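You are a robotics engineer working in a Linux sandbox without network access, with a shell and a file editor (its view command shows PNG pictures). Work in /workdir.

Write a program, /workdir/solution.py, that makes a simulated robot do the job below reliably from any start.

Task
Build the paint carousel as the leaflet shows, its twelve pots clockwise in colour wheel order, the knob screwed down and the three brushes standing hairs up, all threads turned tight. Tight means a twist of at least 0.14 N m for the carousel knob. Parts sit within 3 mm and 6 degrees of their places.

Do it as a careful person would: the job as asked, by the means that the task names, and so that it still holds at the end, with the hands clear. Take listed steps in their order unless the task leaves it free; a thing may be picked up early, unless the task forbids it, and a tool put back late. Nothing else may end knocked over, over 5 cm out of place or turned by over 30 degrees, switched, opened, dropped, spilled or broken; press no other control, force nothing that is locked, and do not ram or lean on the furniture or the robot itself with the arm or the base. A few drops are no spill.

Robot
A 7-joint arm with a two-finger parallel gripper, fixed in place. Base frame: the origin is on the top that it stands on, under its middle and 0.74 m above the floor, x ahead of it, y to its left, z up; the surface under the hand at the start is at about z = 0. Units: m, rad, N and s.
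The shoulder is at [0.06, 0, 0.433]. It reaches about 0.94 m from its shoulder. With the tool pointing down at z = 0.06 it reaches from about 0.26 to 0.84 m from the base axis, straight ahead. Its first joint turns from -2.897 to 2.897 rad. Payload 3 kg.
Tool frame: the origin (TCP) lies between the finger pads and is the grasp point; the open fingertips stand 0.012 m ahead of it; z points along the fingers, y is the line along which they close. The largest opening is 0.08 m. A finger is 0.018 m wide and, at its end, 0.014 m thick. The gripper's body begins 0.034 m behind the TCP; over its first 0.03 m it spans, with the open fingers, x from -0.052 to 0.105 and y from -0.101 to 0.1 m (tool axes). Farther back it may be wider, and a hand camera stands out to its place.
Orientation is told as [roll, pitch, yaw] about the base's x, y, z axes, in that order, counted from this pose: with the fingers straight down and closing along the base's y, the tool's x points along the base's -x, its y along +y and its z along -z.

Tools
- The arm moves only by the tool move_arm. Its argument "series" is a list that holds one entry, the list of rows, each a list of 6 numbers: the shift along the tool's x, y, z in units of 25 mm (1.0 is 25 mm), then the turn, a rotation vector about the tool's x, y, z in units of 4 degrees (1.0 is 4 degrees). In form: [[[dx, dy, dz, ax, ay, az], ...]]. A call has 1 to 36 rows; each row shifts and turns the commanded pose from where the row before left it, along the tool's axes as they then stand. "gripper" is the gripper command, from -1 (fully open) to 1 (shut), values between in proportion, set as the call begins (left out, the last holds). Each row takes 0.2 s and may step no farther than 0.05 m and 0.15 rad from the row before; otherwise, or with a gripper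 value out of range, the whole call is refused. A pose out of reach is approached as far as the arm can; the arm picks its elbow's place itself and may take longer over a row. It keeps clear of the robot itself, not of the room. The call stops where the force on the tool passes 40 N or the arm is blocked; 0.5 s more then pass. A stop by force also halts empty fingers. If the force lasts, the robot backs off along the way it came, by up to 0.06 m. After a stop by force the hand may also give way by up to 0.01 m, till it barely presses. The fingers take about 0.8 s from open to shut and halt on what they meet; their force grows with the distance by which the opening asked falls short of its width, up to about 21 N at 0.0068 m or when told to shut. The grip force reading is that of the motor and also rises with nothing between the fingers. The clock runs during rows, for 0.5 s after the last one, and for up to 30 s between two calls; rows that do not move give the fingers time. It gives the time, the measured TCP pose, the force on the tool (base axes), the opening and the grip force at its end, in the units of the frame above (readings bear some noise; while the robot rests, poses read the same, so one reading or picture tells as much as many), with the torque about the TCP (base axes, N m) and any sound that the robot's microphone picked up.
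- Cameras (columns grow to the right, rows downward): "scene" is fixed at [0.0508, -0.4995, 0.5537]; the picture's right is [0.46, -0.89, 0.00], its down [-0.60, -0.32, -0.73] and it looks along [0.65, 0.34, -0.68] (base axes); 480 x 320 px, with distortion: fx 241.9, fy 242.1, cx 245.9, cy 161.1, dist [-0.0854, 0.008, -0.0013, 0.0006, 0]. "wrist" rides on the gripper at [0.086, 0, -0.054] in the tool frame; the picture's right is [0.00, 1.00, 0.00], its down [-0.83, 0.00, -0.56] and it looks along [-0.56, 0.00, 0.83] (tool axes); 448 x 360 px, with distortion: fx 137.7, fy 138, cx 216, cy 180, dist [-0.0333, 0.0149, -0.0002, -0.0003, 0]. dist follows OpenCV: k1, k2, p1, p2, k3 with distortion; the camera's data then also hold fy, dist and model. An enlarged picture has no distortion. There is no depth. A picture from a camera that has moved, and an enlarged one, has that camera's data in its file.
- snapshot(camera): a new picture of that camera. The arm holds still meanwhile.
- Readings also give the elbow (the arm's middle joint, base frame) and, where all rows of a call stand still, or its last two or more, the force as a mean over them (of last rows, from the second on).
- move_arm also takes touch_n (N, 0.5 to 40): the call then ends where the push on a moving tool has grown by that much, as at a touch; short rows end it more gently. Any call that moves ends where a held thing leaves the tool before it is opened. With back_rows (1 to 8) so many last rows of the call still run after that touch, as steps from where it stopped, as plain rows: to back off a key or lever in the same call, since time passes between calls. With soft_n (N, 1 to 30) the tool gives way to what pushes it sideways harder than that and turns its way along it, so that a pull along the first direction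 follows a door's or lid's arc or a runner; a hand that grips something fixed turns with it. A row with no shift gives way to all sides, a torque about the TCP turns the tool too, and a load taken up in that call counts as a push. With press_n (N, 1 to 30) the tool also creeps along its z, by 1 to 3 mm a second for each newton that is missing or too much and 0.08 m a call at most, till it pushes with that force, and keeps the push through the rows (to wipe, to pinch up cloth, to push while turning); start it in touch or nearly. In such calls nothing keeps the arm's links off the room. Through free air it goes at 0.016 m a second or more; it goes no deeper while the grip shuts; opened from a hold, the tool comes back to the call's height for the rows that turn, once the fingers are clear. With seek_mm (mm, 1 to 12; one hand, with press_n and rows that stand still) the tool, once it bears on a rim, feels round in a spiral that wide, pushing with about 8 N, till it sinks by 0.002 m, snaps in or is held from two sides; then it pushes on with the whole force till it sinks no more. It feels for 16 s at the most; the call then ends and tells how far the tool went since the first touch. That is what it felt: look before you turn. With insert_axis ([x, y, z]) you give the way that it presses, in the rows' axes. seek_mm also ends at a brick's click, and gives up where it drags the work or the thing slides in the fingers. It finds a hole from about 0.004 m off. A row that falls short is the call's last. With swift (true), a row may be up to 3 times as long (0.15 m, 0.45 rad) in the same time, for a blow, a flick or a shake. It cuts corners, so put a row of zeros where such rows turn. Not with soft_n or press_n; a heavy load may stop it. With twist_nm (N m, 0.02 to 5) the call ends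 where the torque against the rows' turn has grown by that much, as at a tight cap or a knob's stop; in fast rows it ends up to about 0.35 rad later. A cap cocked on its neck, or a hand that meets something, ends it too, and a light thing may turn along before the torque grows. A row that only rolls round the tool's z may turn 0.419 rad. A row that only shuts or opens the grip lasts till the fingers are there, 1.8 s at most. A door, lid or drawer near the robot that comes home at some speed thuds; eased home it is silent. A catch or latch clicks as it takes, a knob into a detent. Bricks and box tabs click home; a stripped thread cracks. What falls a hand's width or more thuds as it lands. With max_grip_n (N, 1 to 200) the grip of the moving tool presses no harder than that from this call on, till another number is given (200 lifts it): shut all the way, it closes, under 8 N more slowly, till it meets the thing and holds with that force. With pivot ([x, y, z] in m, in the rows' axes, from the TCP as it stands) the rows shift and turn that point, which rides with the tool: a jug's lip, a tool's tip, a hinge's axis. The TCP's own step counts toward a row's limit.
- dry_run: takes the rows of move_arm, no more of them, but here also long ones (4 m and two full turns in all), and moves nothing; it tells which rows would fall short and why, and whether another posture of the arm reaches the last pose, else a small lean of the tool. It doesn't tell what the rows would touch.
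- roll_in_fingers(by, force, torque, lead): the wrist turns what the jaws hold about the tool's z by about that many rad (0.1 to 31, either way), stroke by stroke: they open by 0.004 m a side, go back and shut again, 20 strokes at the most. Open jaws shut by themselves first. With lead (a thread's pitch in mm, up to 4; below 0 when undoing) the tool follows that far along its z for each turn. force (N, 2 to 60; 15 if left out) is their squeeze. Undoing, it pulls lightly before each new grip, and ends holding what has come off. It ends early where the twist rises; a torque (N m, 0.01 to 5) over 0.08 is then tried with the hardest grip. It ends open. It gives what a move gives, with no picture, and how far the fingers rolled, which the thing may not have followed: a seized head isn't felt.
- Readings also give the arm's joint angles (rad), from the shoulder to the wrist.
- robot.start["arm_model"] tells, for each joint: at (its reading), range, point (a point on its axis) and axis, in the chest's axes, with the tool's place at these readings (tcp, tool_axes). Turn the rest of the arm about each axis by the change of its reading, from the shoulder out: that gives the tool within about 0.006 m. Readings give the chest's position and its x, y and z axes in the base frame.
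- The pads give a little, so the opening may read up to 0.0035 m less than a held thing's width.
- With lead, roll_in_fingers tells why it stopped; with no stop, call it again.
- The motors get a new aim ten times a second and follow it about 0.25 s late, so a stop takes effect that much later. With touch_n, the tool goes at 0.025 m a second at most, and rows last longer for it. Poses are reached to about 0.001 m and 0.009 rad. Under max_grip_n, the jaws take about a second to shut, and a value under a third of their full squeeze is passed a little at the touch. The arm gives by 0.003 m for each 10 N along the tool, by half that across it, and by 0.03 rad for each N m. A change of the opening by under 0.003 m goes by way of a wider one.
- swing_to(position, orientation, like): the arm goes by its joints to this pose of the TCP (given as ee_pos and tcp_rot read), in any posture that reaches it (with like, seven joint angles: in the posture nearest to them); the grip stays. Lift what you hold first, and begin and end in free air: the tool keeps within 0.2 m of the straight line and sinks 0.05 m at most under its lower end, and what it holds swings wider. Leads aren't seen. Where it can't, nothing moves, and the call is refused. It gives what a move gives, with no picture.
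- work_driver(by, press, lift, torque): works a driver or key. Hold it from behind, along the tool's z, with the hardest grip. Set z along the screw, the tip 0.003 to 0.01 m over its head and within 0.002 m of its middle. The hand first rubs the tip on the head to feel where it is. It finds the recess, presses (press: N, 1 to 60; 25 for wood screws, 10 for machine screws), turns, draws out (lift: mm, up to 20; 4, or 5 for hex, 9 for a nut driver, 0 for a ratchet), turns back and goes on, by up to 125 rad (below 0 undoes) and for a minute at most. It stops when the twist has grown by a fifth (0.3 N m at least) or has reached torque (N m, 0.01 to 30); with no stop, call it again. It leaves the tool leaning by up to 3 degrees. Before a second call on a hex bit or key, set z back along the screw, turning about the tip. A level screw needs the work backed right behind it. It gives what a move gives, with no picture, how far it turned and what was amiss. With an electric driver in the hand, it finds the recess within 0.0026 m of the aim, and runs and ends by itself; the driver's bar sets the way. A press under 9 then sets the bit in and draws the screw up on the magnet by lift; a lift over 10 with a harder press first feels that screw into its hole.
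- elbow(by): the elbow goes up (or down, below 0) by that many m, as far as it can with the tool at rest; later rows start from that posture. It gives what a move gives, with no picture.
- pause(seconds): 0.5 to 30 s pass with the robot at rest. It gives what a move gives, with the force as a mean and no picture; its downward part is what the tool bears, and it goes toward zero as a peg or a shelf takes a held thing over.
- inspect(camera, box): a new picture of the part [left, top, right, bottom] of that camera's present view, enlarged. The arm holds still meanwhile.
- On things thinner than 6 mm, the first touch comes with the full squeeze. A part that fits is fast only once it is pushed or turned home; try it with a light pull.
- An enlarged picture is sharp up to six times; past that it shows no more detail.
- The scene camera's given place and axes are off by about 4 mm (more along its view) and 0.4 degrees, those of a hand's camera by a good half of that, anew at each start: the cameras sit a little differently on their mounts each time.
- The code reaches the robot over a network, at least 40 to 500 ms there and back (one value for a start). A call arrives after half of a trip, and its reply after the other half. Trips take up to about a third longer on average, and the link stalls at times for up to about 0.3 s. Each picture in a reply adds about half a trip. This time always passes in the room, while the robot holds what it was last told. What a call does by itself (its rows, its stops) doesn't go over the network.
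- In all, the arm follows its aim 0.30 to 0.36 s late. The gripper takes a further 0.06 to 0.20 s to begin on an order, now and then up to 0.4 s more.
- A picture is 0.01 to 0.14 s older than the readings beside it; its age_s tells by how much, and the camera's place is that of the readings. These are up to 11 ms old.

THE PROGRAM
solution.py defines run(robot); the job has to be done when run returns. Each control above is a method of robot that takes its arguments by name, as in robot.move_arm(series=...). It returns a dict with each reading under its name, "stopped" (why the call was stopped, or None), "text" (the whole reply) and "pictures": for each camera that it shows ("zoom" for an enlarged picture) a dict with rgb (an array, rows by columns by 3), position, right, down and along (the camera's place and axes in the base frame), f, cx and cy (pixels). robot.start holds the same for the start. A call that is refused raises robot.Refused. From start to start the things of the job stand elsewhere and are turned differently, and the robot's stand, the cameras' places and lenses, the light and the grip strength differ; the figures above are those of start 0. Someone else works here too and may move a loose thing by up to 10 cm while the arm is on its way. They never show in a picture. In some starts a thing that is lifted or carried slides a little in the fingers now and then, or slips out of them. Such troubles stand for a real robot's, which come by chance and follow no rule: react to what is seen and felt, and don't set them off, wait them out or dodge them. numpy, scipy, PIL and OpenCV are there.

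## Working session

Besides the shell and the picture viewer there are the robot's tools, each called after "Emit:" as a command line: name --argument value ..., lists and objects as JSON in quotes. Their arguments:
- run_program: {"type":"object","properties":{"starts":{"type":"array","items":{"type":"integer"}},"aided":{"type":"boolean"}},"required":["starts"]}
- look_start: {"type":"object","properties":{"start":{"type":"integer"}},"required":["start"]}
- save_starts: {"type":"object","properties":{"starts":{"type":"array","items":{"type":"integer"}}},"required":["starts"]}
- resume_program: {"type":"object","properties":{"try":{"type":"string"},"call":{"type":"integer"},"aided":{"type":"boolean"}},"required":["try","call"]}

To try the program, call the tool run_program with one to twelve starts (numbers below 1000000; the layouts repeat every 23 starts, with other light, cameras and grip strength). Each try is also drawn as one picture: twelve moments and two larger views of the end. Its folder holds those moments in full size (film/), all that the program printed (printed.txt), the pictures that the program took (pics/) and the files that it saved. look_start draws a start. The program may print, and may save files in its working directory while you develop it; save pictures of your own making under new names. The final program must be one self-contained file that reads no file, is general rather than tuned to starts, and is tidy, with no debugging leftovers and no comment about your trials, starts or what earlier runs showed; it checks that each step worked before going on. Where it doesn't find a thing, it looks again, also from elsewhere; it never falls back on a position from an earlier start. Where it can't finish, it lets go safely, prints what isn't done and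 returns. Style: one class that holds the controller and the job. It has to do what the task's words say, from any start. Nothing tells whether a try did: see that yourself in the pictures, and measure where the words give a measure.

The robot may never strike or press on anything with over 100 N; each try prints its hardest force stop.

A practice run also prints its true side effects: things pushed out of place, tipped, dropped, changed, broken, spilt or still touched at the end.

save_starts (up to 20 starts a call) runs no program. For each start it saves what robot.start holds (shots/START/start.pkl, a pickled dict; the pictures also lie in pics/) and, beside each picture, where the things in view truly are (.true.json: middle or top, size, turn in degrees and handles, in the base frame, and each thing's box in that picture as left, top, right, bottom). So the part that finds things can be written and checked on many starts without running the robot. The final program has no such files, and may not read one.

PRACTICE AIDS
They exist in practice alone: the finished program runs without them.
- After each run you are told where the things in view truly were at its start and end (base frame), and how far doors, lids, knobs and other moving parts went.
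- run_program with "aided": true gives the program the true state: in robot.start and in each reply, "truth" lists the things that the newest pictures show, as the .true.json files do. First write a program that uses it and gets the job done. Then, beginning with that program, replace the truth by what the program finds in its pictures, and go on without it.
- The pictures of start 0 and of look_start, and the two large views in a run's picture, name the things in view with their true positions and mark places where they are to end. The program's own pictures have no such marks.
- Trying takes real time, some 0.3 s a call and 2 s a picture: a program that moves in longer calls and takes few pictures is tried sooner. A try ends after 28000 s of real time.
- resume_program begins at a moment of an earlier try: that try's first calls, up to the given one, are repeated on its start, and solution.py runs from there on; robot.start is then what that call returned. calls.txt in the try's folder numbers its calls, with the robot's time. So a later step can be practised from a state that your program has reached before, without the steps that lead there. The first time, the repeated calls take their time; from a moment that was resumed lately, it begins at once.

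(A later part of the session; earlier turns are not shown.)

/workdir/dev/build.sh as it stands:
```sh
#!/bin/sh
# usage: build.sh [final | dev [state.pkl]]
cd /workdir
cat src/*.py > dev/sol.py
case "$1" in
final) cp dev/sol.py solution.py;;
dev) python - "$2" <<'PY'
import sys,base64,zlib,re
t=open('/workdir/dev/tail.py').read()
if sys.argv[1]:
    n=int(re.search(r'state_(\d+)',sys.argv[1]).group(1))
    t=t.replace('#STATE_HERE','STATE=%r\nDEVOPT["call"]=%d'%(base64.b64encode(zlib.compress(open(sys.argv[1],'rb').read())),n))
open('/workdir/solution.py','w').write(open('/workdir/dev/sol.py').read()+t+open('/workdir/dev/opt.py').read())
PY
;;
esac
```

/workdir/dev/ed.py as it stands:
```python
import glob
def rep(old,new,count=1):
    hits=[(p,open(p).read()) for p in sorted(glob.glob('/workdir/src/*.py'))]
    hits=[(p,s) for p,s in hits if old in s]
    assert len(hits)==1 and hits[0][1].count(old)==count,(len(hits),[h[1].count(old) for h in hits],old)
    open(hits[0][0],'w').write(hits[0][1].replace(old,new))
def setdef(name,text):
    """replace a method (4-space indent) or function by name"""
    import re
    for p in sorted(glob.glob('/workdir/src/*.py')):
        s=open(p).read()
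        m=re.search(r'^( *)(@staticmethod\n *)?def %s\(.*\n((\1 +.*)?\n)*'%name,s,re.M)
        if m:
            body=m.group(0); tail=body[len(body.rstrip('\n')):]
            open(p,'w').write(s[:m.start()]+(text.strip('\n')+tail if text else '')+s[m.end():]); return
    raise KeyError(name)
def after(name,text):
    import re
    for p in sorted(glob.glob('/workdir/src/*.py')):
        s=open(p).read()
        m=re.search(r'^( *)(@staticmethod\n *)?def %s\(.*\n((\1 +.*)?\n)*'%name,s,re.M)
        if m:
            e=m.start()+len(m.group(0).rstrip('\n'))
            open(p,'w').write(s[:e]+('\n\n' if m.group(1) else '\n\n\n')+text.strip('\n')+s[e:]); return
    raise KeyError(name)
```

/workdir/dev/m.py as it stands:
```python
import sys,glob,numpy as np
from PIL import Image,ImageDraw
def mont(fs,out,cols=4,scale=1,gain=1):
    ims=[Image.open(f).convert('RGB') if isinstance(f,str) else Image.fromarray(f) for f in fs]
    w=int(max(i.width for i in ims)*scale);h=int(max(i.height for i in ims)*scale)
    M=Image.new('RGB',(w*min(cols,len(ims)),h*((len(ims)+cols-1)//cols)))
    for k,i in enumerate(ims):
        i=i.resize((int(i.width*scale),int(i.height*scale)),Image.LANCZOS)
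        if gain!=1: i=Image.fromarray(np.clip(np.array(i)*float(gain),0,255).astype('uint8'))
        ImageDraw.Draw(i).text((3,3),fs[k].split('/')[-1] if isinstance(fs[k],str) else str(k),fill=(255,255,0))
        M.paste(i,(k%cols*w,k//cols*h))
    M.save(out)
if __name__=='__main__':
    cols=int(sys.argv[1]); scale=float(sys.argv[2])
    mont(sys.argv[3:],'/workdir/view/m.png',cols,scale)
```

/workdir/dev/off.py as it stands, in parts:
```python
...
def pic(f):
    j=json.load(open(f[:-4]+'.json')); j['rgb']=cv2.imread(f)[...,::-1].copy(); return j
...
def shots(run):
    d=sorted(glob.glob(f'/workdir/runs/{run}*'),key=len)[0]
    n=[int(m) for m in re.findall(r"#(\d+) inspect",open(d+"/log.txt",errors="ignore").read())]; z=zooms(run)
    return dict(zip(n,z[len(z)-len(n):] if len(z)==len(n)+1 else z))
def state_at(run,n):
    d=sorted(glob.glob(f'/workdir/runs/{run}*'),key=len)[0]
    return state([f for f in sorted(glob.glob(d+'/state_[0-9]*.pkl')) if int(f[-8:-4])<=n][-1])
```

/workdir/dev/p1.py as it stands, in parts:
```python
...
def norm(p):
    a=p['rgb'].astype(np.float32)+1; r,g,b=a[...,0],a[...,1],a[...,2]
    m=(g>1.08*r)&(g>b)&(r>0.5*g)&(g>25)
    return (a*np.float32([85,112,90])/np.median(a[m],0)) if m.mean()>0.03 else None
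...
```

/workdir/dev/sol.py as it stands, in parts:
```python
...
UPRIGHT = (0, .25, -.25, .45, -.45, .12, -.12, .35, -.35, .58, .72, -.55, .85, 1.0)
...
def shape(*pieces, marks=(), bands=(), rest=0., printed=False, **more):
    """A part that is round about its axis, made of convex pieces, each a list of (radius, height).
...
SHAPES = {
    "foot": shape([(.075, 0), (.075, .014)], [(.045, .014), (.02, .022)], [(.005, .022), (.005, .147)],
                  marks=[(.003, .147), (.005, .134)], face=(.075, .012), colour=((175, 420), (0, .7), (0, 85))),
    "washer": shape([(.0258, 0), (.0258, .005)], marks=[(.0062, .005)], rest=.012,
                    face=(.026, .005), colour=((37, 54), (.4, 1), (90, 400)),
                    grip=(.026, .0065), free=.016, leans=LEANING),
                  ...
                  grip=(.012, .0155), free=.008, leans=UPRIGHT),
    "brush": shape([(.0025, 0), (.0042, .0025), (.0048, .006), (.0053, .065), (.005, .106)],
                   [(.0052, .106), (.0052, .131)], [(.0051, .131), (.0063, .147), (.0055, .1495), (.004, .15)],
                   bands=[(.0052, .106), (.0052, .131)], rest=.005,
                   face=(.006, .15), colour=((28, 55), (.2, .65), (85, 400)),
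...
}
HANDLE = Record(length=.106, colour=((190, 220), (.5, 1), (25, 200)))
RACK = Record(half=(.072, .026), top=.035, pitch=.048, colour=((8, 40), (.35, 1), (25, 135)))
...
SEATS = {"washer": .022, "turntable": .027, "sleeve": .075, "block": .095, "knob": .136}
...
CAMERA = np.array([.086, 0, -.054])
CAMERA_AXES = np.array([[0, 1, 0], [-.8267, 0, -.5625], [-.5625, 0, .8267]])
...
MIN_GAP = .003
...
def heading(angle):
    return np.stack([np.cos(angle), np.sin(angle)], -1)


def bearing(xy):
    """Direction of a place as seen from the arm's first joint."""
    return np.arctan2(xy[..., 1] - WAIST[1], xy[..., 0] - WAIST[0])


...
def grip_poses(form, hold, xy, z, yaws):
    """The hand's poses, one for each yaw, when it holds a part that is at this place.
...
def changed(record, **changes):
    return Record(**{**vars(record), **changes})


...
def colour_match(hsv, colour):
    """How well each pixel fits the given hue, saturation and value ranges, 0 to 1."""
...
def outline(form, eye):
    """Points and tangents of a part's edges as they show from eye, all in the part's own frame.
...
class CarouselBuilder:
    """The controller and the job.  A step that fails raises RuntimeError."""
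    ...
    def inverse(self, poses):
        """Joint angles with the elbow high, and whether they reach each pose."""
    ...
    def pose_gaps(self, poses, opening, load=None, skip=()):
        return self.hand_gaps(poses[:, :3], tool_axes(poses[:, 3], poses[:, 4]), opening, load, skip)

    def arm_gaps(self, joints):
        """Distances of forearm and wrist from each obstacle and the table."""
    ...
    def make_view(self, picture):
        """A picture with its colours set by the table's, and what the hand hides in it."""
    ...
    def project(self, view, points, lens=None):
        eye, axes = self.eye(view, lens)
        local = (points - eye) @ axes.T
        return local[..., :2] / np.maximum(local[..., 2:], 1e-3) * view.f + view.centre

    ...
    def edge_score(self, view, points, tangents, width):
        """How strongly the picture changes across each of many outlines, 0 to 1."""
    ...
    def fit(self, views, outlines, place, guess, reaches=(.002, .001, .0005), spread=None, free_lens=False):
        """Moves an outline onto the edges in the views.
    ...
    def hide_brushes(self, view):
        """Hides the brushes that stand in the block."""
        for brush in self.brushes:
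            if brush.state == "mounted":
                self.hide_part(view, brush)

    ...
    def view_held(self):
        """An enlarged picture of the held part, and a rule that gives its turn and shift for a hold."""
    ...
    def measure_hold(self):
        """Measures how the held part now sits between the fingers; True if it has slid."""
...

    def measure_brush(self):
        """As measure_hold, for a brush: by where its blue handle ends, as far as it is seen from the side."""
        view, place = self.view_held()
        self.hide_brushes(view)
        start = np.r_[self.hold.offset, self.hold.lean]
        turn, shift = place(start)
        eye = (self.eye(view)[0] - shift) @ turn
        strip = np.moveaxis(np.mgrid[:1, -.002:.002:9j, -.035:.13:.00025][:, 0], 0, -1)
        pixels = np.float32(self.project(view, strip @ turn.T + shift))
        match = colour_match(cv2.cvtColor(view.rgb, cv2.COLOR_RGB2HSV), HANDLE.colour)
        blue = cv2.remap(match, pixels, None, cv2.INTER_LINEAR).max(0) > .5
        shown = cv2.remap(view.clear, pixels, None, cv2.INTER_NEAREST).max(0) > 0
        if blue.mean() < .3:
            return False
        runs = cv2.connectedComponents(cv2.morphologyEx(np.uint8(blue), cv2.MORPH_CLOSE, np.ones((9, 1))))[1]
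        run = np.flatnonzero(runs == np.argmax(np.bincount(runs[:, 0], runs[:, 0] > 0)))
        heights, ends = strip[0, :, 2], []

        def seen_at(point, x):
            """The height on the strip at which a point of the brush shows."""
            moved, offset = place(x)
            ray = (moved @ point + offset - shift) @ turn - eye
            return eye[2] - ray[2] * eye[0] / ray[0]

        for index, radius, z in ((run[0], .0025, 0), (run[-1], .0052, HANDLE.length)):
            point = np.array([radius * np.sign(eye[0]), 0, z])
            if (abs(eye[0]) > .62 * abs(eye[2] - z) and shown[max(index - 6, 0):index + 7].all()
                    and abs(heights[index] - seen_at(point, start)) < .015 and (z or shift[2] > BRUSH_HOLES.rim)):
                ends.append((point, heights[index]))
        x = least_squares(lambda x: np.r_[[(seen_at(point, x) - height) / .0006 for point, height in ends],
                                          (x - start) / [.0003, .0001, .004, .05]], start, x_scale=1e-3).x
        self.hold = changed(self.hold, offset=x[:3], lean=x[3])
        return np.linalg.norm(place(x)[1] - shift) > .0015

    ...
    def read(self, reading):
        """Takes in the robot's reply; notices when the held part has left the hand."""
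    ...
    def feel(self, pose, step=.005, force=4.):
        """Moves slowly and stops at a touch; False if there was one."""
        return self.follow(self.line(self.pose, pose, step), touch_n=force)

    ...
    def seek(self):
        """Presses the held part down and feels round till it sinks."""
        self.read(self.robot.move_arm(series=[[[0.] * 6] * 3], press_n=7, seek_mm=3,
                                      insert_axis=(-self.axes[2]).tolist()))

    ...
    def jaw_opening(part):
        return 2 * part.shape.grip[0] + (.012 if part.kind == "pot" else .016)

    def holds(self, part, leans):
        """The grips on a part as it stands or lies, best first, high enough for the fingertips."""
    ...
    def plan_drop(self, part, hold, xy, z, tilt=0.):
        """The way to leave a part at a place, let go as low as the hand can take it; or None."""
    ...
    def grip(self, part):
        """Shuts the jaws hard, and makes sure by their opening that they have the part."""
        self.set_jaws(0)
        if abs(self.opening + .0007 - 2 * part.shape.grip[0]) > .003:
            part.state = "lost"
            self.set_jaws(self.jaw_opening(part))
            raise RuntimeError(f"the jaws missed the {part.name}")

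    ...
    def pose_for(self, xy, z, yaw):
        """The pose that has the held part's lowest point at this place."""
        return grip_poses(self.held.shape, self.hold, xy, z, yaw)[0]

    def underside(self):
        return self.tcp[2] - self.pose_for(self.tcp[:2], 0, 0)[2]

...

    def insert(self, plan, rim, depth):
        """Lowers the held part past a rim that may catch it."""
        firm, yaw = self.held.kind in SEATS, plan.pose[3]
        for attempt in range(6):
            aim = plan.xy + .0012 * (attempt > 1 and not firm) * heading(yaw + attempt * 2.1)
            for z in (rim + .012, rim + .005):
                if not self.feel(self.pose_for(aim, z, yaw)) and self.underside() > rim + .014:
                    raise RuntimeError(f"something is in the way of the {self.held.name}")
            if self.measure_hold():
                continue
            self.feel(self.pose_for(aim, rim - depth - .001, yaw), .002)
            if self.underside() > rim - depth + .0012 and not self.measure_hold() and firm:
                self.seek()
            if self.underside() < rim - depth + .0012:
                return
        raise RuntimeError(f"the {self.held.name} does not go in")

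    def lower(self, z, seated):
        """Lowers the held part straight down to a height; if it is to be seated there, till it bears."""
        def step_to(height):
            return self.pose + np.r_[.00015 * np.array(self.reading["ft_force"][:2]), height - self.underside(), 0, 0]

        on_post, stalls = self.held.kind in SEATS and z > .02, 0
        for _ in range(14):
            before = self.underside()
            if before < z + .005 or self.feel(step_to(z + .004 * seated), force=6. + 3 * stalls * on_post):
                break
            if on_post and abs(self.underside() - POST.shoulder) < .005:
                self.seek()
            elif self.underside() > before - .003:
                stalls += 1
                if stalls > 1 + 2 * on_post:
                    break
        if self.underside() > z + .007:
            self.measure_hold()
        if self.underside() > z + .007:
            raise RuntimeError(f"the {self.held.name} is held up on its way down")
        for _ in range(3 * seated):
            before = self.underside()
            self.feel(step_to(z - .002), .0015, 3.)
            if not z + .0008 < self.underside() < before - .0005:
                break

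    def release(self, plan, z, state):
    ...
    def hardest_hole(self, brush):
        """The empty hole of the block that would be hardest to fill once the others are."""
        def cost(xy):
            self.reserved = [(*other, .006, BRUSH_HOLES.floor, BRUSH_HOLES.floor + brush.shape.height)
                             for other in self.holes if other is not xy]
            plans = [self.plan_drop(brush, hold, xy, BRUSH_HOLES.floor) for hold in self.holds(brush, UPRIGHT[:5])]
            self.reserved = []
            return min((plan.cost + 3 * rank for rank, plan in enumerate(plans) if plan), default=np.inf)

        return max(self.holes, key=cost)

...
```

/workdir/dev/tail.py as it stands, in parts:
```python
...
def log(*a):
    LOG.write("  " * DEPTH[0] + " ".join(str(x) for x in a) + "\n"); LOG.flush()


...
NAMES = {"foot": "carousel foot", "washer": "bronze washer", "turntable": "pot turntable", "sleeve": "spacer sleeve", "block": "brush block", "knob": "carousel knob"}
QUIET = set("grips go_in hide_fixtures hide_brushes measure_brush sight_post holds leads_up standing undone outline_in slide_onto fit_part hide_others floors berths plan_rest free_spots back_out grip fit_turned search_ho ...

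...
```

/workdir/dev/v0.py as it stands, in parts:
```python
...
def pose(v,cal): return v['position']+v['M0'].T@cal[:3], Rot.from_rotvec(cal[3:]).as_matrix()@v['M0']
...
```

View /workdir/view/m.png

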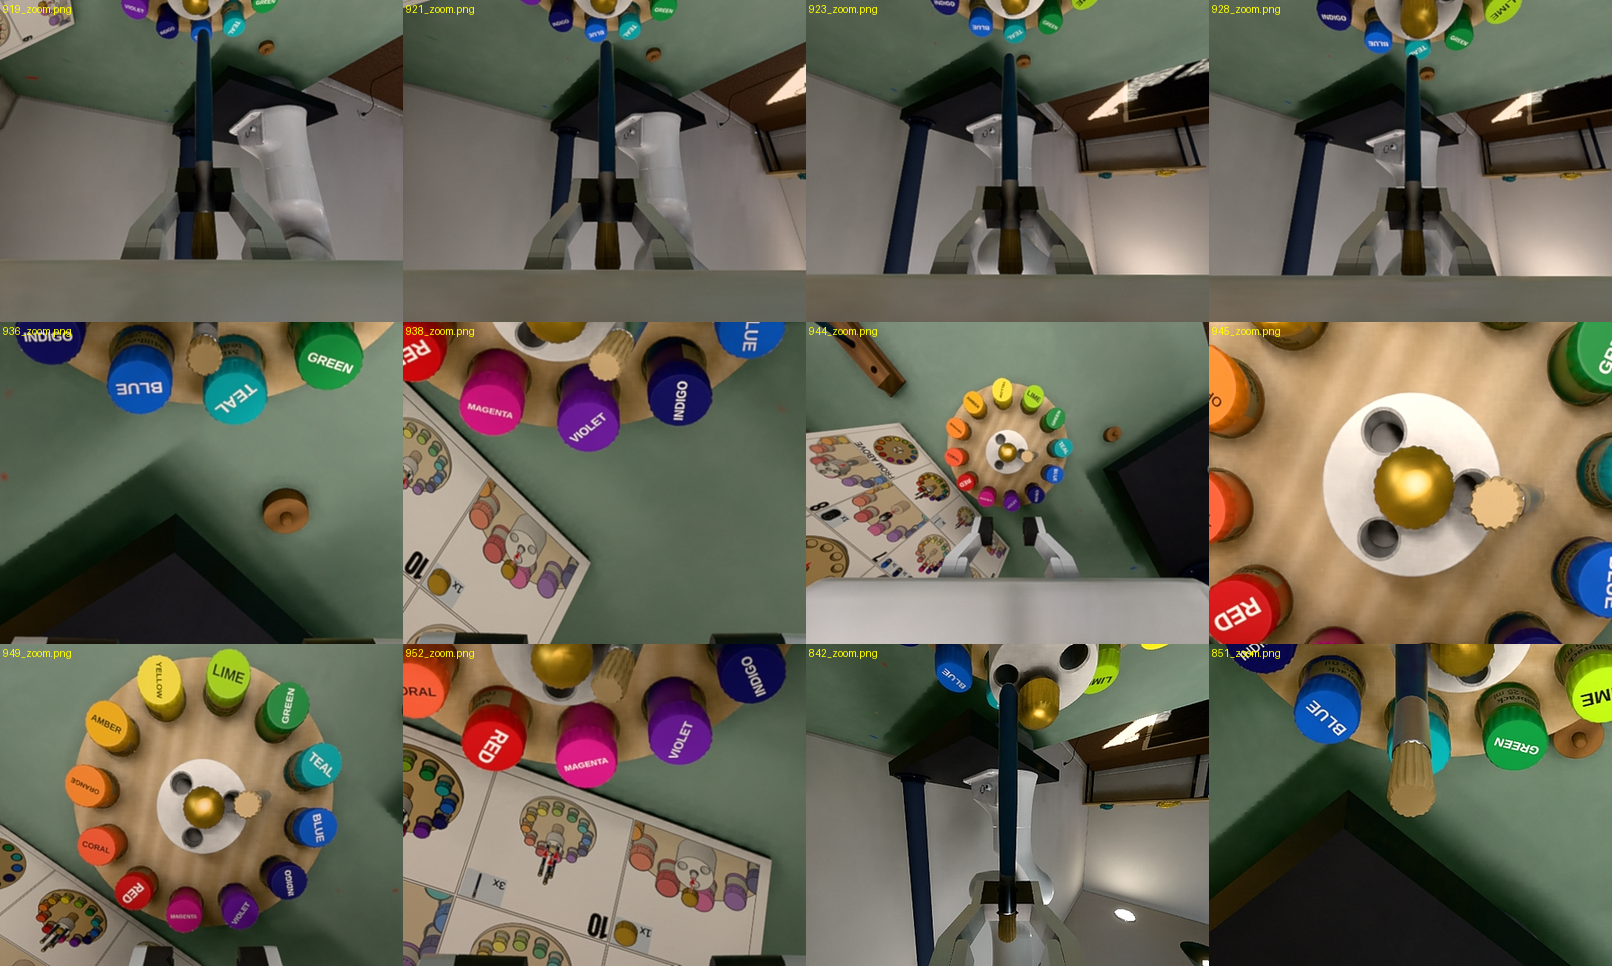

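```bash
cd /workdir/dev; cp -r ../src src_bak_2320; python - <<'E'
from ed import *
rep("(.0053, .065), (.005, .106)],\n                   [(.0052, .106), (.0052, .131)]","(.0053, .065), (.005, .1038)],\n                   [(.0052, .1038), (.0052, .131)]")
rep("bands=[(.0052, .106), (.0052, .131)]","bands=[(.0052, .1038), (.0052, .131)]")
rep("HANDLE = Record(length=.106,","HANDLE = Record(length=.1038,")
setdef('measure_brush','''
    def measure_brush(self):
        """As measure_hold, for a brush: the end of its blue handle tells the slide, its lower tip the lean."""
        view, place = self.view_held()
        x = np.r_[self.hold.offset, self.hold.lean]
        turn, shift = place(x)
        eye = (self.eye(view)[0] - shift) @ turn
        points, tangents = outline(self.held.shape, eye)
        tip, plain = points[:, 2] < .005, changed(view, clear=np.ones_like(view.clear))
        self.hide_brushes(plain)
        slides = np.arange(-.008, .016, .0002)
        line = [self.held.shape.grip[0] * np.sign(eye[0]), 0, HANDLE.length] - np.outer(slides, [0, 0, 1])
        pixels = np.float32(self.project(view, line @ turn.T + shift))[None]
        blue = colour_match(cv2.cvtColor(cv2.remap(view.rgb, pixels, None, cv2.INTER_LINEAR), cv2.COLOR_RGB2HSV),
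                            HANDLE.colour)[0]
        end = np.argmin(np.cumsum(blue - .5))
        if 8 < end < len(slides) - 8 and cv2.remap(plain.clear, pixels, None, cv2.INTER_NEAREST).all():
            x[2] += slides[end]
        if place(x)[1][2] > SEATS["knob"] + SHAPES["knob"].height:
            leans = np.arange(-.09, .091, .003)
            turns, shifts = map(np.array, zip(*[place(x + [0, 0, 0, lean]) for lean in leans]))
            turns = turns.transpose(0, 2, 1)
            scores = self.edge_score(view, points[tip] @ turns + shifts[:, None], tangents[tip] @ turns, .0005)
            scores -= 2 * np.abs(leans)
            x[3] += leans[np.argmax(scores)] * (scores.max() > .45)
        self.hold = changed(self.hold, offset=x[:3], lean=x[3])
        return np.linalg.norm(place(x)[1] - shift) > .0015
''')
E
sh build.sh; cat > a42.py <<'E'
from off import *
import re
sc=[]
es=CarouselBuilder.edge_score
def spy(self,*a):
    r=es(self,*a); sc.append(r.copy()); return r
CarouselBuilder.edge_score=spy
for run in ('038_start118','038_start119','038_start121','038_start131','038_start117','038_start120','038_start123','038_start124','038_start125','038_start128','038_start130'):
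    L=open(f'/workdir/runs/{run}/log.txt',errors='ignore').read().split('\n'); s=shots(run)
    name=None
    for i,l in enumerate(L):
        m=re.search(r'> take (brush \d)',l)
        if m: name=m.group(1); out=[]; first=True
        m=re.search(r'plan_move plan\(\[(.*?)\] .* tilt (\S+)',l)
        if m: pl=[float(v) for v in m.group(1).split()]; tilt=float(m.group(2))
        if name and '< measure_hold' in l:
            n=int(re.search(r'#(\d+) inspect',L[i-1]).group(1))
            ox=float(l.split('hold([')[1].split()[0])
            c=state_at(run,n); b=c.parts[name]; c.held=b; b.state='held'
            c.hold=Record(offset=np.array([ox,0,.121]),lean=pl[4]-tilt,tilt=0.,yaw=None,sweep=0.,outline=None); c.opening=.0102
            view=c.make_view(pic(s[n])); tool = view.axes.T @ CAMERA_AXES
            c.axes=tool; c.tcp=view.position-tool@CAMERA; c.snap=lambda *a: view
            sc.clear(); c.measure_brush()
            if first: print('\n',run[-3:],name,'%.2f'%(pl[4]-tilt),end=': '); first=False
            if sc:
                r=sc[0]; k=np.argmax(r); o=np.delete(r,np.arange(max(k-5,0),min(k+6,len(r)))).max()
                print('(%.1f %.3f s%.2f/%.2f)'%((c.hold.offset[2]-.121)*1e3,c.hold.lean-pl[4]+tilt,r[k],o),end=' ')
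            else: print('%.1f'%((c.hold.offset[2]-.121)*1e3),end=' ')
E
python a42.py
```

```text
 118 brush 1 -0.72: (0.4 0.000 s0.99/0.82) (0.4 0.000 s0.99/0.79) 0.6 
 118 brush 2 -0.72: (-0.2 0.000 s0.98/0.81) (-0.2 0.000 s0.98/0.78) -0.2 -0.2 
 118 brush 3 -0.55: (-0.8 -0.009 s0.99/0.82) (-0.8 -0.009 s0.99/0.85) -0.8 
 119 brush 1 -0.72: (0.6 0.000 s0.99/0.87) (1.0 0.000 s0.99/0.86) 1.0 
 119 brush 2 -0.55: (-0.0 0.000 s1.00/0.92) (0.2 0.000 s1.00/0.89) 0.0 
 119 brush 3 0.25: (0.6 -0.009 s0.64/0.64) (0.4 -0.012 s0.82/0.81) 0.4 
 121 brush 1 -0.72: (-0.4 0.000 s0.99/0.87) (-0.4 0.000 s0.99/0.84) -0.4 -0.2 -0.4 -0.2 -0.0 -0.0 -0.2 
 121 brush 1 -1.09: (-0.0 -0.006 s0.98/0.68) (0.2 -0.006 s0.99/0.65) 0.2 0.2 -0.0 0.4 0.4 0.6 1.6 1.4 1.6 1.4 
 121 brush 1 -1.12: (0.4 0.000 s0.99/0.67) (0.2 0.000 s0.99/0.69) 0.2 
 121 brush 1 -1.09: (-0.2 -0.003 s0.86/0.58) (-0.0 0.000 s0.87/0.56) 0.2 0.4 1.4 2.0 2.4 2.6 2.6 3.6 
 121 brush 1 -1.12: (-1.2 0.000 s0.90/0.60) (-1.4 -0.003 s0.91/0.61) -1.4 -1.0 -0.0 0.6 1.6 
 121 brush 2 -0.72: (0.4 0.006 s1.00/0.84) (0.4 0.006 s0.99/0.86) 0.0 
 121 brush 3 -0.72: (0.6 0.003 s0.97/0.76) (0.6 0.003 s0.97/0.76) 0.6 
 131 brush 1 -0.72: (0.2 -0.018 s0.99/0.81) (0.2 -0.018 s0.98/0.77) 0.2 0.2 0.2 0.2 0.2 0.2 0.2 0.2 -0.0 -0.0 
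 131 brush 1 -1.12: (-0.0 0.024 s0.98/0.68) (0.2 0.024 s0.99/0.66) (0.2 0.024 s0.99/0.67) -1.8 0.6 -0.0 0.6 -0.4 0.4 -2.0 -1.8 
 131 brush 1 -1.12: (0.6 0.012 s0.76/0.55) (0.2 0.006 s0.72/0.55) -0.4 
 131 brush 2 -0.72: (0.4 0.000 s0.96/0.93) (0.4 0.000 s0.98/0.82) 0.0 
 131 brush 3 -0.72: (0.4 0.009 s0.98/0.84) (0.6 0.009 s0.98/0.78) 0.4 
 117 brush 1 -0.72: (0.6 0.000 s0.97/0.89) (0.4 0.000 s0.97/0.80) 0.4 
 117 brush 2 -0.55: (-0.0 0.006 s0.93/0.73) (0.2 0.006 s0.96/0.74) 0.0 
 117 brush 3 0.25: (2.0 -0.009 s0.67/0.57) (1.8 -0.012 s0.84/0.55) 2.4 
 120 brush 1 -0.72: (-0.2 0.000 s0.99/0.76) (-0.4 0.000 s0.99/0.85) -0.2 -0.2 -0.2 -0.0 -0.0 0.2 0.8 
 120 brush 1 -1.12: (-1.4 -0.006 s0.75/0.50) (-1.4 -0.009 s0.83/0.53) -1.2 -0.4 0.6 1.0 1.4 1.8 0.0 
 120 brush 1 -1.12: (-0.4 -0.003 s0.78/0.38) (-0.6 -0.003 s0.79/0.59) -0.6 
 123 brush 1 -0.72: (0.2 0.000 s0.98/0.88) (0.2 0.000 s0.98/0.83) -0.0 
 123 brush 2 -0.72: (0.8 0.006 s0.99/0.87) (0.6 0.006 s0.99/0.85) 0.0 
 123 brush 3 -0.72: (-0.0 0.003 s0.89/0.81) (-0.2 0.000 s0.96/0.80) -0.0 -0.0 
 124 brush 1 -0.55: (-0.0 0.003 s0.98/0.86) (-0.0 0.000 s0.92/0.78) (0.2 0.000 s0.92/0.67) 0.4 
 125 brush 1 -0.72: (0.4 0.000 s0.99/0.72) (0.4 0.000 s0.99/0.70) 0.4 
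 125 brush 2 -0.55: (0.2 -0.009 s0.98/0.80) (0.2 -0.006 s0.99/0.80) 0.0 
 125 brush 3 0.25: (-0.2 -0.012 s0.56/0.50) -0.2 
 128 brush 1 -0.72: (-0.0 0.006 s0.88/0.88) (-0.0 0.000 s0.96/0.82) -0.0 
 128 brush 2 0.25: (1.0 -0.003 s0.63/0.54) (1.0 -0.006 s0.54/0.52) 0.8 
 128 brush 3 -0.72: (0.4 0.000 s0.97/0.86) (0.2 0.000 s0.98/0.86) 0.2 
 130 brush 1 -0.72: (-0.0 0.000 s0.98/0.76) (0.2 0.000 s0.98/0.85) -0.0 -0.0 
 130 brush 2 -0.72: (0.2 -0.003 s1.00/0.87) (0.2 -0.003 s1.00/0.85) 0.0 
 130 brush 3 -0.72: (-0.0 0.000 s0.95/0.72) (-0.2 -0.003 s0.98/0.73) -0.2 
```

```bash
cd /workdir/dev; python - <<'E'
from ed import *
rep('''            scores -= 2 * np.abs(leans)
            x[3] += leans[np.argmax(scores)] * (scores.max() > .45)
''','''            rough = x + [0, 0, 0, leans[np.argmax(scores - 2 * np.abs(leans))]]
            exact, support = self.fit([view], [(points[tip], tangents[tip])], place, rough, (.001,),
                                      (1e-6, .001, 1e-6, .05))
            x[3] = exact[3] if support > .5 else x[3]
''')
E
sh build.sh; sed -i "s/o=np.delete(r,np.arange(max(k-5,0),min(k+6,len(r)))).max()/o=np.delete(r,np.arange(max(k-10,0),min(k+11,len(r)))).max()/; s/s%.2f\/%.2f)'%(\(.*\),r\[k\],o)/s%.2f\/%.2f f%.2f)'%(\1,r[k],o,fs[-1])/" a42.py; sed -i 's/^CarouselBuilder.edge_score=spy/CarouselBuilder.edge_score=spy\nfs=[]; ft=CarouselBuilder.fit\ndef spy2(self,*a):\n    r=ft(self,*a); fs.append(r[1]); return r\nCarouselBuilder.fit=spy2/' a42.py; python a42.py | cut -c1-130
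```

```text
 118 brush 1 -0.72: (0.4 0.005 s0.99/0.62 f0.83) (0.4 0.004 s0.99/0.59 f0.87) 0.6 
 118 brush 2 -0.72: (-0.2 0.003 s0.98/0.65 f0.83) (-0.2 0.003 s0.98/0.63 f0.83) -0.2 -0.2 
 118 brush 3 -0.55: (-0.8 -0.012 s0.99/0.77 f0.90) (-0.8 -0.012 s0.99/0.85 f0.81) -0.8 
 119 brush 1 -0.72: (0.6 -0.002 s0.99/0.64 f0.91) (1.0 0.001 s0.99/0.63 f0.91) 1.0 
 119 brush 2 -0.55: (-0.0 0.003 s1.00/0.71 f0.76) (0.2 0.003 s1.00/0.68 f0.67) 0.0 
 119 brush 3 0.25: (0.6 0.000 s0.64/0.64 f0.35) (0.4 0.000 s0.82/0.77 f0.50) 0.4 
 121 brush 1 -0.72: (-0.4 0.005 s0.99/0.66 f0.83) (-0.4 0.004 s0.99/0.64 f0.96) -0.4 -0.2 -0.4 -0.2 -0.0 -0.0 -0.2 
 121 brush 1 -1.09: (-0.0 -0.007 s0.98/0.53 f0.93) (0.2 -0.005 s0.99/0.52 f0.93) 0.2 0.2 -0.0 0.4 0.4 0.6 1.6 1.4 1.6 1.4 
 121 brush 1 -1.12: (0.4 0.003 s0.99/0.51 f0.85) (0.2 0.001 s0.99/0.52 f0.89) 0.2 
 121 brush 1 -1.09: (-0.2 0.000 s0.86/0.51 f0.74) (-0.0 0.002 s0.87/0.49 f0.81) 0.2 0.4 1.4 2.0 2.4 2.6 2.6 3.6 
 121 brush 1 -1.12: (-1.2 0.003 s0.90/0.52 f0.85) (-1.4 0.001 s0.91/0.51 f0.89) -1.4 -1.0 -0.0 0.6 1.6 
 121 brush 2 -0.72: (0.4 0.013 s1.00/0.64 f0.87) (0.4 0.011 s0.99/0.64 f0.83) 0.0 
 121 brush 3 -0.72: (0.6 0.006 s0.97/0.65 f0.83) (0.6 0.005 s0.97/0.76 f0.91) 0.6 
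 131 brush 1 -0.72: (0.2 -0.020 s0.99/0.63 f0.65) (0.2 -0.021 s0.98/0.62 f0.57) 0.2 0.2 0.2 0.2 0.2 0.2 0.2 0.2 -0.0 -0.0 
 131 brush 1 -1.12: (-0.0 0.025 s0.98/0.51 f0.85) (0.2 0.028 s0.99/0.51 f0.81) (0.2 0.028 s0.99/0.47 f0.85) -1.8 0.6 -0.0 0.6 -0.4
 131 brush 1 -1.12: (0.6 0.013 s0.76/0.47 f0.78) (0.2 0.009 s0.72/0.47 f0.74) -0.4 
 131 brush 2 -0.72: (0.4 -0.001 s0.96/0.75 f0.74) (0.4 -0.000 s0.98/0.78 f0.83) 0.0 
 131 brush 3 -0.72: (0.4 0.012 s0.98/0.59 f0.91) (0.6 0.013 s0.98/0.67 f0.70) 0.4 
 117 brush 1 -0.72: (0.6 0.003 s0.97/0.60 f0.78) (0.4 0.002 s0.97/0.59 f0.78) 0.4 
 117 brush 2 -0.55: (-0.0 0.007 s0.93/0.62 f0.67) (0.2 0.009 s0.96/0.65 f0.81) 0.0 
 117 brush 3 0.25: (2.0 0.000 s0.67/0.57 f0.50) (1.8 0.000 s0.84/0.55 f0.45) 2.4 
 120 brush 1 -0.72: (-0.2 0.005 s0.99/0.63 f0.74) (-0.4 0.004 s0.99/0.85 f0.96) -0.2 -0.2 -0.2 -0.0 -0.0 0.2 0.8 
 120 brush 1 -1.12: (-1.4 -0.006 s0.75/0.46 f0.77) (-1.4 -0.008 s0.83/0.44 f0.85) -1.2 -0.4 0.6 1.0 1.4 1.8 0.0 
 120 brush 1 -1.12: (-0.4 -0.002 s0.78/0.35 f0.92) (-0.6 -0.004 s0.79/0.51 f0.81) -0.6 
 123 brush 1 -0.72: (0.2 0.003 s0.98/0.64 f0.78) (0.2 0.004 s0.98/0.63 f0.78) -0.0 
 123 brush 2 -0.72: (0.8 0.009 s0.99/0.71 f0.65) (0.6 0.000 s0.99/0.68 f0.30) 0.0 
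 123 brush 3 -0.72: (-0.0 0.008 s0.89/0.62 f0.65) (-0.2 0.008 s0.96/0.70 f0.61) -0.0 -0.0 
 124 brush 1 -0.55: (-0.0 0.004 s0.98/0.86 f0.81) (-0.0 0.003 s0.92/0.54 f0.76) (0.2 0.004 s0.92/0.55 f0.71) 0.4 
 125 brush 1 -0.72: (0.4 -0.000 s0.99/0.55 f0.82) (0.4 -0.001 s0.99/0.55 f0.86) 0.4 
 125 brush 2 -0.55: (0.2 -0.011 s0.98/0.65 f0.90) (0.2 -0.010 s0.99/0.65 f0.62) 0.0 
 125 brush 3 0.25: (-0.2 0.000 s0.56/0.49 f0.45) -0.2 
 128 brush 1 -0.72: (-0.0 0.009 s0.88/0.88 f0.65) (-0.0 0.002 s0.96/0.82 f0.61) -0.0 
 128 brush 2 0.25: (1.0 0.000 s0.63/0.52 f0.40) (1.0 0.000 s0.54/0.52 f0.40) 0.8 
 128 brush 3 -0.72: (0.4 0.002 s0.97/0.65 f0.83) (0.2 0.001 s0.98/0.66 f0.87) 0.2 
 130 brush 1 -0.72: (-0.0 0.003 s0.98/0.60 f0.91) (0.2 0.003 s0.98/0.59 f0.59) -0.0 -0.0 
 130 brush 2 -0.72: (0.2 -0.007 s1.00/0.67 f0.68) (0.2 -0.007 s1.00/0.63 f0.73) 0.0 
 130 brush 3 -0.72: (-0.0 -0.003 s0.95/0.56 f0.68) (-0.2 -0.007 s0.98/0.65 f0.82) -0.2 
```

```bash
cd /workdir/dev; python - <<'E'
from ed import *
setdef('insert','''
    def insert(self, plan, rim, depth):
        """Lowers the held part past a rim that may catch it."""
        firm, yaw = self.held.kind in SEATS, plan.pose[3]
        hover, misses = rim + (.024 if self.held.kind == "brush" else .005), 0
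        for _ in range(8):
            aim = plan.xy + .0012 * (misses > 1 and not firm) * heading(yaw + misses * np.pi / 2)
            for z in (hover + .007, hover):
                if not self.feel(self.pose_for(aim, z, yaw)) and self.underside() > hover + .009:
                    raise RuntimeError(f"something is in the way of the {self.held.name}")
            if self.measure_hold():
                continue
            self.feel(self.pose_for(aim, rim - depth - .001, yaw), .002, 4. + 2 * (misses > 0 and not firm))
            if self.underside() > rim - depth + .0012 and not self.measure_hold() and firm:
                self.seek()
            if self.underside() < rim - depth + .0012:
                return
            misses += 1
        raise RuntimeError(f"the {self.held.name} does not go in")
''')
rep('''            self.feel(step_to(z - .002), .0015, 3.)
            if not z + .0008 < self.underside() < before - .0005:
                break
''','''            self.feel(step_to(z - (.005 if in_hole else .002)), .0015, 3.)
            if not z + .0008 < self.underside() < before - .0005:
                break
        if in_hole and self.underside() < z - .0035:
            raise RuntimeError(f"the {self.held.name} has missed its hole")
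''')
rep('''        on_post, stalls = self.held.kind in SEATS and z > .02, 0
''','''        on_post, in_hole, stalls = self.held.kind in SEATS and z > .02, self.held.kind == "brush" and z > .02, 0
''')
rep('''for hold in self.holds(brush, UPRIGHT[:5])]
            self.reserved = []''','''for hold in holds]
            self.reserved = []''')
rep('''        return max(self.holes, key=cost)''','''        holds = list(self.holds(changed(brush, tilt=0., z=brush.shape.rest), UPRIGHT[:5]))
        return max(self.holes, key=cost)''')
E
sh build.sh; cat > a43.py <<'E'
from off import *
c=state_at('038_start120',791)
b=c.parts['brush 2']; print(c.parts['brush 1'].xy,c.foot.xy)
xy=np.array([0.2673,0.2544])
for hold in c.holds(b,np.arange(-1.1,1.2,.1)):
    side=bearing(xy); turns=np.arange(-1.85,3.5,.087)
    poses=grip_poses(b.shape,hold,xy,.1,side+turns)
    g=c.pose_gaps(poses,c.jaw_opening(b),skip=[b.name]).min(1)
    j,r=c.inverse(poses); a=c.arm_gaps(j).min(1)
    print('%5.2f'%hold.lean,''.join('h' if g[k]<MIN_GAP else 'r' if not r[k] else 'a' if a[k]<MIN_GAP else '.' for k in range(len(g))), bool(c.plan_drop(b,hold,xy,.1)))
E
python a43.py
```

```text
[0.2644 0.287 ] [0.2768 0.271 ]
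-1.10 hhhhhhhhhhhhhhhhhhhhhrrrrrrrrrr.........hhhhhhhhhhhhhhhhhhhhhh True
-1.00 hhhhhhhhhhhhhhhhhhhhhrrrrrrrrrr.........hhhhhhhhhhhhhhhhhhhhhh True
-0.90 hhhhhhhhhhhhhhhhhhhhhrrrrrrrrr..........hhhhhhhhhhhhhhhhhhhhhh True
-0.80 hhhhhhhhhhhhhhhhhhhhhrrrrrrr............hhhhhhhhhhhhhhhhhhhhhh True
-0.70 hhhhhhhhhhhhhhhhhhhhhrrrrrr.............hhhhhhhhhhhhhhhhhhhhhh True
-0.60 hhhhhhhhhhhhhhhhhhhhhrrrrr..............hhhhhhhhhhhhhhhhhhhhhh True
-0.50 hhhhhhhhhhhhhhhhhhhhhrrrr...............hhhhhhhhhhhhhhhhhhhhhh True
-0.40 hhhhhhhhhhhhhhhhhhhhhrrr.................hhhhhhhhhhhhhhhhhhhhh True
-0.30 hhhhhhhhhhhhhhhhhhhh.rr..................hhhhhhhhhhhhhhhhhhhhh True
-0.20 hhhhhhhhhhhhhhhhhhhhrrrrrrrrrrrrr........hhhhhhhhhhhhhhhhhhhhh True
-0.10 hhhhhhhhhhhhhhhhhhhhrrrrrrrrrrrrr.........hhhhhhhhhhhhhhhhhhhh True
 0.00 ......hhhhhhhhhhhhh.......................hhhhhhhhhhhhh....... True
 0.10 ......hhhhhhhhhhhhhhhhhhh...........hhhhhhhhhhhhhhhhhhhhrrrrrr True
 0.20 .....hhhhhhhhhhhhhhhhhhhhhhhhhhhhhhhhhhhhhhhhhhhhhhhhhhhrrrrrr True
 0.30 .....hhhhhhhhhhhhhhhhhhhhhhhhhhhhhhhhhhhhhhhhhhhhhhhhhhhhrrrrr True
 0.40 ....hhhhhhhhhhhhhhhhhhhhhhhhhhhhhhhhhhhhhhhhhhhhhhhhhhhhhrrrrr True
 0.50 ....hhhhhhhhhhhhhhhhhhhhhhhhhhhhhhhhhhhhhhhhhhhhhhhhhhhhhrrrrr True
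 0.60 ....hhhhhhhhhhhhhhhhhhhhhhhhhhhhhhhhhhhhhhhhhhhhhhhhhhhhhrrrrr True
 0.70 ....hhhhhhhhhhhhhhhhhhhhhhhhhhhhhhhhhhhhhhhhhhhhhhhhhhhhhrrrrr True
 0.80 ....hhhhhhhhhhhhhhhhhhhhhhhhhhhhhhhhhhhhhhhhhhhhhhhhhhhhhrrrrr True
 0.90 ....hhhhhhhhhhhhhhhhhhhhhhhhhhhhhhhhhhhhhhhhhhhhhhhhhhhhhrrrrr True
 1.00 ....hhhhhhhhhhhhhhhhhhhhhhhhhhhhhhhhhhhhhhhhhhhhhhhhhhhhhrrrrr True
 1.10 ....hhhhhhhhhhhhhhhhhhhhhhhhhhhhhhhhhhhhhhhhhhhhhhhhhhhhhrrrrr True
```

```bash
cd /workdir/dev; python - <<'E'
from off import *
for n in (630,700,750,791):
    c=state_at('038_start120',n)
    print(n,c.rack,[(b.state,b.xy,b.z,b.home) for b in c.brushes])
c=state_at('038_start124',840); print(c.rack,[(b.state,b.xy) for b in c.brushes])
c=state_at('038_start124',1000); print(c.rack,[(b.state,b.xy) for b in c.brushes])
E
grep -a -A12 "> find_rack" ../runs/038_start120/log.txt | grep -a "find_rack\|< locate\|inspect" | cut -c1-150 | head -40
```

```text
630 namespace(xy=array([0.5935, 0.4638]), angle=np.float64(3.07177948351002)) [('loose', array([0.6408, 0.4585]), 0.005, array([0.6414, 0.4605])), ('loose', array([0.5935, 0.4638]), 0.005, array([0.5935, 0.4638])), ('loose', array([0.5458, 0.469 ]), 0.005, array([0.5456, 0.4672]))]
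700 namespace(xy=array([0.5457, 0.4692]), angle=np.float64(3.141592653589793)) [('loose', array([0.5816, 0.2005]), 0.0, array([0.5937, 0.4692])), ('loose', array([0.5457, 0.4692]), 0.005, array([0.5457, 0.4692])), ('loose', array([0.5458, 0.469 ]), 0.005, array([0.4977, 0.4692]))]
750 namespace(xy=array([0.5457, 0.4692]), angle=np.float64(3.141592653589793)) [('lost', array([0.58, 0.2 ]), 0.0, array([0.5937, 0.4692])), ('loose', array([0.5457, 0.4692]), 0.005, array([0.5457, 0.4692])), ('loose', array([0.5458, 0.469 ]), 0.005, array([0.4977, 0.4692]))]
791 namespace(xy=array([0.5457, 0.4692]), angle=np.float64(3.141592653589793)) [('mounted', array([0.2644, 0.287 ]), 0.1, array([0.5937, 0.4692])), ('loose', array([0.5457, 0.4692]), 0.005, array([0.5457, 0.4692])), ('loose', array([0.5458, 0.469 ]), 0.005, array([0.4977, 0.4692]))]
namespace(xy=array([0.5928, 0.4617]), angle=np.float64(0.0)) [('loose', array([0.5448, 0.4608])), ('loose', array([0.5923, 0.4617])), ('loose', array([0.6409, 0.4632]))]
namespace(xy=array([0.5926, 0.4625]), angle=np.float64(0.0)) [('lost', array([0.2656, 0.3333])), ('loose', array([0.5925, 0.4619])), ('loose', array([0.6407, 0.463 ]))]
        > find_rack [15]
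          < locate brush 1@[0.6424 0.4604] z0.0050 t0.00 f0.81 s0.82  TRUE [] 
          < locate brush 2@[0.5957 0.4647] z0.0050 t0.00 f0.76 s0.82  TRUE [] 
          < locate brush 3@[0.5476 0.47  ] z0.0050 t0.00 f1.15 s0.82  TRUE [] 
        > find_rack [15]
          < locate brush 1@[0.6408 0.4585] z0.0050 t0.00 f1.36 s0.77  TRUE [] 
          < locate brush 2@[0.5935 0.4638] z0.0050 t0.00 f0.57 s0.76  TRUE [] 
          < locate brush 3@[0.5458 0.469 ] z0.0050 t0.00 f1.20 s0.86  TRUE [] 
      > find_rack [view,view]
        < locate brush 2@[0.5457 0.4692] z0.0050 t0.00 f2.72 s0.80  TRUE [] 
        < locate   TRUE [] 
        #690 inspect [127, 73, 305, 217]
      > find_rack [view,view]
        #753 inspect [128, 73, 306, 216]
```

```bash
cd /workdir/dev; grep -n "handled" ../src/*.py; grep -a -n "> calibrate" -A70 ../runs/038_start128/log.txt | grep -a "calibrate\|< locate\|look_down\|find_parts {" | cut -c1-220 | head -50; grep -a -B32 "! step RuntimeError('the hand cannot leave the knob" ../runs/038_start124/log.txt | grep -a -v inspect | cut -c1-250 | sed 's/^ *//'
```

```text
../src/25_class.py:22:                                      handled=False, sought=False, tries=0)
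../src/30_sight.py:141:            found = not brush.handled and self.sharpen(views, changed(brush, xy=xy + hole, z=brush.shape.rest), .022)
../src/60_job.py:33:        self.held, part.state, part.handled = part, "held", True
95:      > calibrate
96-        > look_down [0.3401 0.1504] 0.2700 0 0.1000 -1.5000
102-        < find_parts {block:[0.3381 0.1544]}  
105-        < locate block@[0.338  0.1536] z0.0000 t0.00 f1.61 s0.85  
106-        > look_down [0.3401 0.1504] 0.1700 0.3500 0 -0.5600
111-        < find_parts {block:[0.3781 0.1304]}  
114-        < locate block@[0.3892 0.1301] z0.0000 t0.00 f1.90 s0.67  
115-        > look_down [0.3401 0.1504] 0.2700 0 0.1000 0.3800
120-        < find_parts {block:[0.3261 0.2184]}  
123-        > look_down [0.3401 0.1504] 0.1700 0.3500 0 1.3200
129-        < find_parts {block:[0.3881 0.1324]}  
132-        < locate block@[0.3899 0.1324] z0.0000 t0.00 f2.60 s0.64  
133-        > look_down [0.3401 0.1504] 0.2700 0 0.1000 2.2600
138-        < find_parts {block:[0.3801 0.1344]}  
141-        < locate block@[0.3892 0.1326] z0.0000 t0.00 f3.07 s0.93  
142-        > look_down [0.3401 0.1504] 0.1700 0.3500 0 3.2000
148-        < find_parts {block:[0.3861 0.1324]}  
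151-        < locate block@[0.3884 0.1329] z0.0000 t0.00 f-3.14 s0.83  
152-        fit calibrate [ 0.3886  0.1315  0.0015 -0.0019  0.      0.0081  0.0013  0.0001] support 0.03
153-      ! calibrate RuntimeError('the views of the brush block disagree')
263:      > calibrate
264-        > look_down [0.3895 0.1274] 0.2700 0 0.1000 -1.5000
270-        < find_parts {block:[0.3875 0.1314]}  
273-        < locate block@[0.3872 0.1305] z0.0000 t0.00 f1.29 s0.83  
274-        > look_down [0.3895 0.1274] 0.1700 0.3500 0 -0.5600
280-        < find_parts {block:[0.3895 0.1294]}  
283-        < locate block@[0.3894 0.1299] z0.0000 t0.00 f-2.53 s1.00  
284-        > look_down [0.3895 0.1274] 0.2700 0 0.1000 0.3800
289-        < find_parts {block:[0.3895 0.1294]}  
292-        < locate block@[0.3901 0.1299] z0.0000 t0.00 f-2.41 s0.82  
293-        > look_down [0.3895 0.1274] 0.1700 0.3500 0 1.3200
298-        < find_parts {block:[0.3895 0.1314]}  
301-        < locate block@[0.3901 0.1317] z0.0000 t0.00 f1.82 s0.91  
302-        > look_down [0.3895 0.1274] 0.2700 0 0.1000 2.2600
311-        < find_parts {block:[0.3935 0.1314]}  
314-        < locate block@[0.3896 0.1325] z0.0000 t0.00 f-1.21 s0.71  
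315-        > look_down [0.3895 0.1274] 0.1700 0.3500 0 3.2000
320-        < find_parts {block:[0.3895 0.1314]}  
323-        < locate block@[0.3885 0.1325] z0.0000 t0.00 f2.16 s0.90  
324-        fit calibrate [ 0.3889  0.1311  0.0006 -0.0012 -0.0004  0.005  -0.0038 -0.0015] support 0.84
325-      < calibrate  [ 0.0006 -0.0012 -0.0004  0.005  -0.0038 -0.0015] 
333-          < locate brush 1@[0.653 0.429] z0.0050 t0.00 f-0.79 s0.58  TRUE [] 
fit measure_hold [-0.0004  0.0001  0.0154 -0.    ] support 0.65
fit search_hold [0.0012 0.0008 0.0144 0.    ] support 0.73
fit search_hold [-0.0008  0.      0.0158 -0.    ] support 0.62
fit search_hold [-0.0015  0.0003  0.0167 -0.    ] support 0.59
fit search_hold [-0.0003  0.0008  0.0158  0.    ] support 0.70
fit search_hold [ 0.0014  0.0001  0.0138 -0.    ] support 0.65
< measure_hold True hold([0.0012 0.0008 0.0144] 0.000) 
> travel [0.279  0.3493 0.2034 0.9857 0.    ]
#779 move_arm t=1384 rows=2 {} [0.2793, 0.35, 0.2041] F [0.8, -0.5, 0.2] T [0.01, 0.02, 0.01] w 0.0229 44.0  
> measure_hold
fit measure_hold [0.0012 0.0009 0.0144 0.    ] support 0.67
fit search_hold [-0.0008  0.0001  0.0158  0.    ] support 0.82
fit search_hold [0.0028 0.0018 0.0138 0.    ] support 0.70
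fit search_hold [ 0.0007  0.0004  0.0147 -0.    ] support 0.79
fit search_hold [ 0.0007  0.0001  0.0144 -0.    ] support 0.91
fit search_hold [-0.0008  0.0001  0.0158 -0.    ] support 0.79
< measure_hold True hold([0.0007 0.0001 0.0144] -0.000) 
> travel [ 0.2794  0.3485  0.2034  0.9857 -0.    ]
#781 move_arm t=1386 rows=2 {} [0.2795, 0.3484, 0.2028] F [-0.1, 0.0, -0.8] T [0.02, -0.01, 0.0] w 0.0228 44.4  
> measure_hold
fit measure_hold [ 0.0007  0.0001  0.0144 -0.    ] support 0.65
fit search_hold [0.002  0.0012 0.0137 0.    ] support 0.88
fit search_hold [-0.0008  0.      0.0158 -0.    ] support 0.68
fit search_hold [ 0.0022  0.001   0.0135 -0.    ] support 0.81
fit search_hold [0.0001 0.0001 0.015  0.    ] support 0.68
fit search_hold [-0.0008  0.0001  0.0158 -0.    ] support 0.82
< measure_hold True hold([0.002  0.0012 0.0137] 0.000) 
! bring RuntimeError('the hand cannot leave the knob as it now holds it')
! mount RuntimeError('the hand cannot leave the knob as it now holds it')
! step RuntimeError('the hand cannot leave the knob as it now holds it')
```

```bash
cd /workdir/runs/038_start124; grep -a -B75 "! step RuntimeError('the hand cannot leave the knob" log.txt | grep -a "learn_hold\|measure_hold\|search_hold" | head -24 | cut -c1-200 | sed 's/^ *//'; ls f07[67]* f078[0-3]*; cd ../../dev; python m.py 4 0.6 $(ls ../runs/038_start124/f07[67]*hold* ../runs/038_start124/f078[0-3]*hold*)
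```

```text
> learn_hold True
fit search_hold [-0.0002  0.      0.0154 -0.    ] support 0.67
fit search_hold [-0.0002 -0.      0.0154 -0.    ] support 0.69
fit search_hold [-0.0002  0.      0.0154  0.    ] support 0.63
fit search_hold [ 0.0011 -0.0002  0.0154 -0.    ] support 0.46
fit search_hold [-0.0002  0.      0.0154 -0.    ] support 0.69
< learn_hold  hold([-0.0002  0.      0.0154] -0.000) 
> measure_hold
fit measure_hold [-0.0004  0.0001  0.0154 -0.    ] support 0.65
fit search_hold [0.0012 0.0008 0.0144 0.    ] support 0.73
fit search_hold [-0.0008  0.      0.0158 -0.    ] support 0.62
fit search_hold [-0.0015  0.0003  0.0167 -0.    ] support 0.59
fit search_hold [-0.0003  0.0008  0.0158  0.    ] support 0.70
fit search_hold [ 0.0014  0.0001  0.0138 -0.    ] support 0.65
< measure_hold True hold([0.0012 0.0008 0.0144] 0.000) 
> measure_hold
fit measure_hold [0.0012 0.0009 0.0144 0.    ] support 0.67
fit search_hold [-0.0008  0.0001  0.0158  0.    ] support 0.82
fit search_hold [0.0028 0.0018 0.0138 0.    ] support 0.70
fit search_hold [ 0.0007  0.0004  0.0147 -0.    ] support 0.79
fit search_hold [ 0.0007  0.0001  0.0144 -0.    ] support 0.91
fit search_hold [-0.0008  0.0001  0.0158 -0.    ] support 0.79
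< measure_hold True hold([0.0007 0.0001 0.0144] -0.000) 
> measure_hold
f0765_fit_part.jpg
f0770_fit_part.jpg
f0773_search_hold.jpg
f0778_measure_hold.jpg
f0778_search_hold.jpg
f0780_measure_hold.jpg
f0780_search_hold.jpg
f0782_measure_hold.jpg
f0782_search_hold.jpg
```

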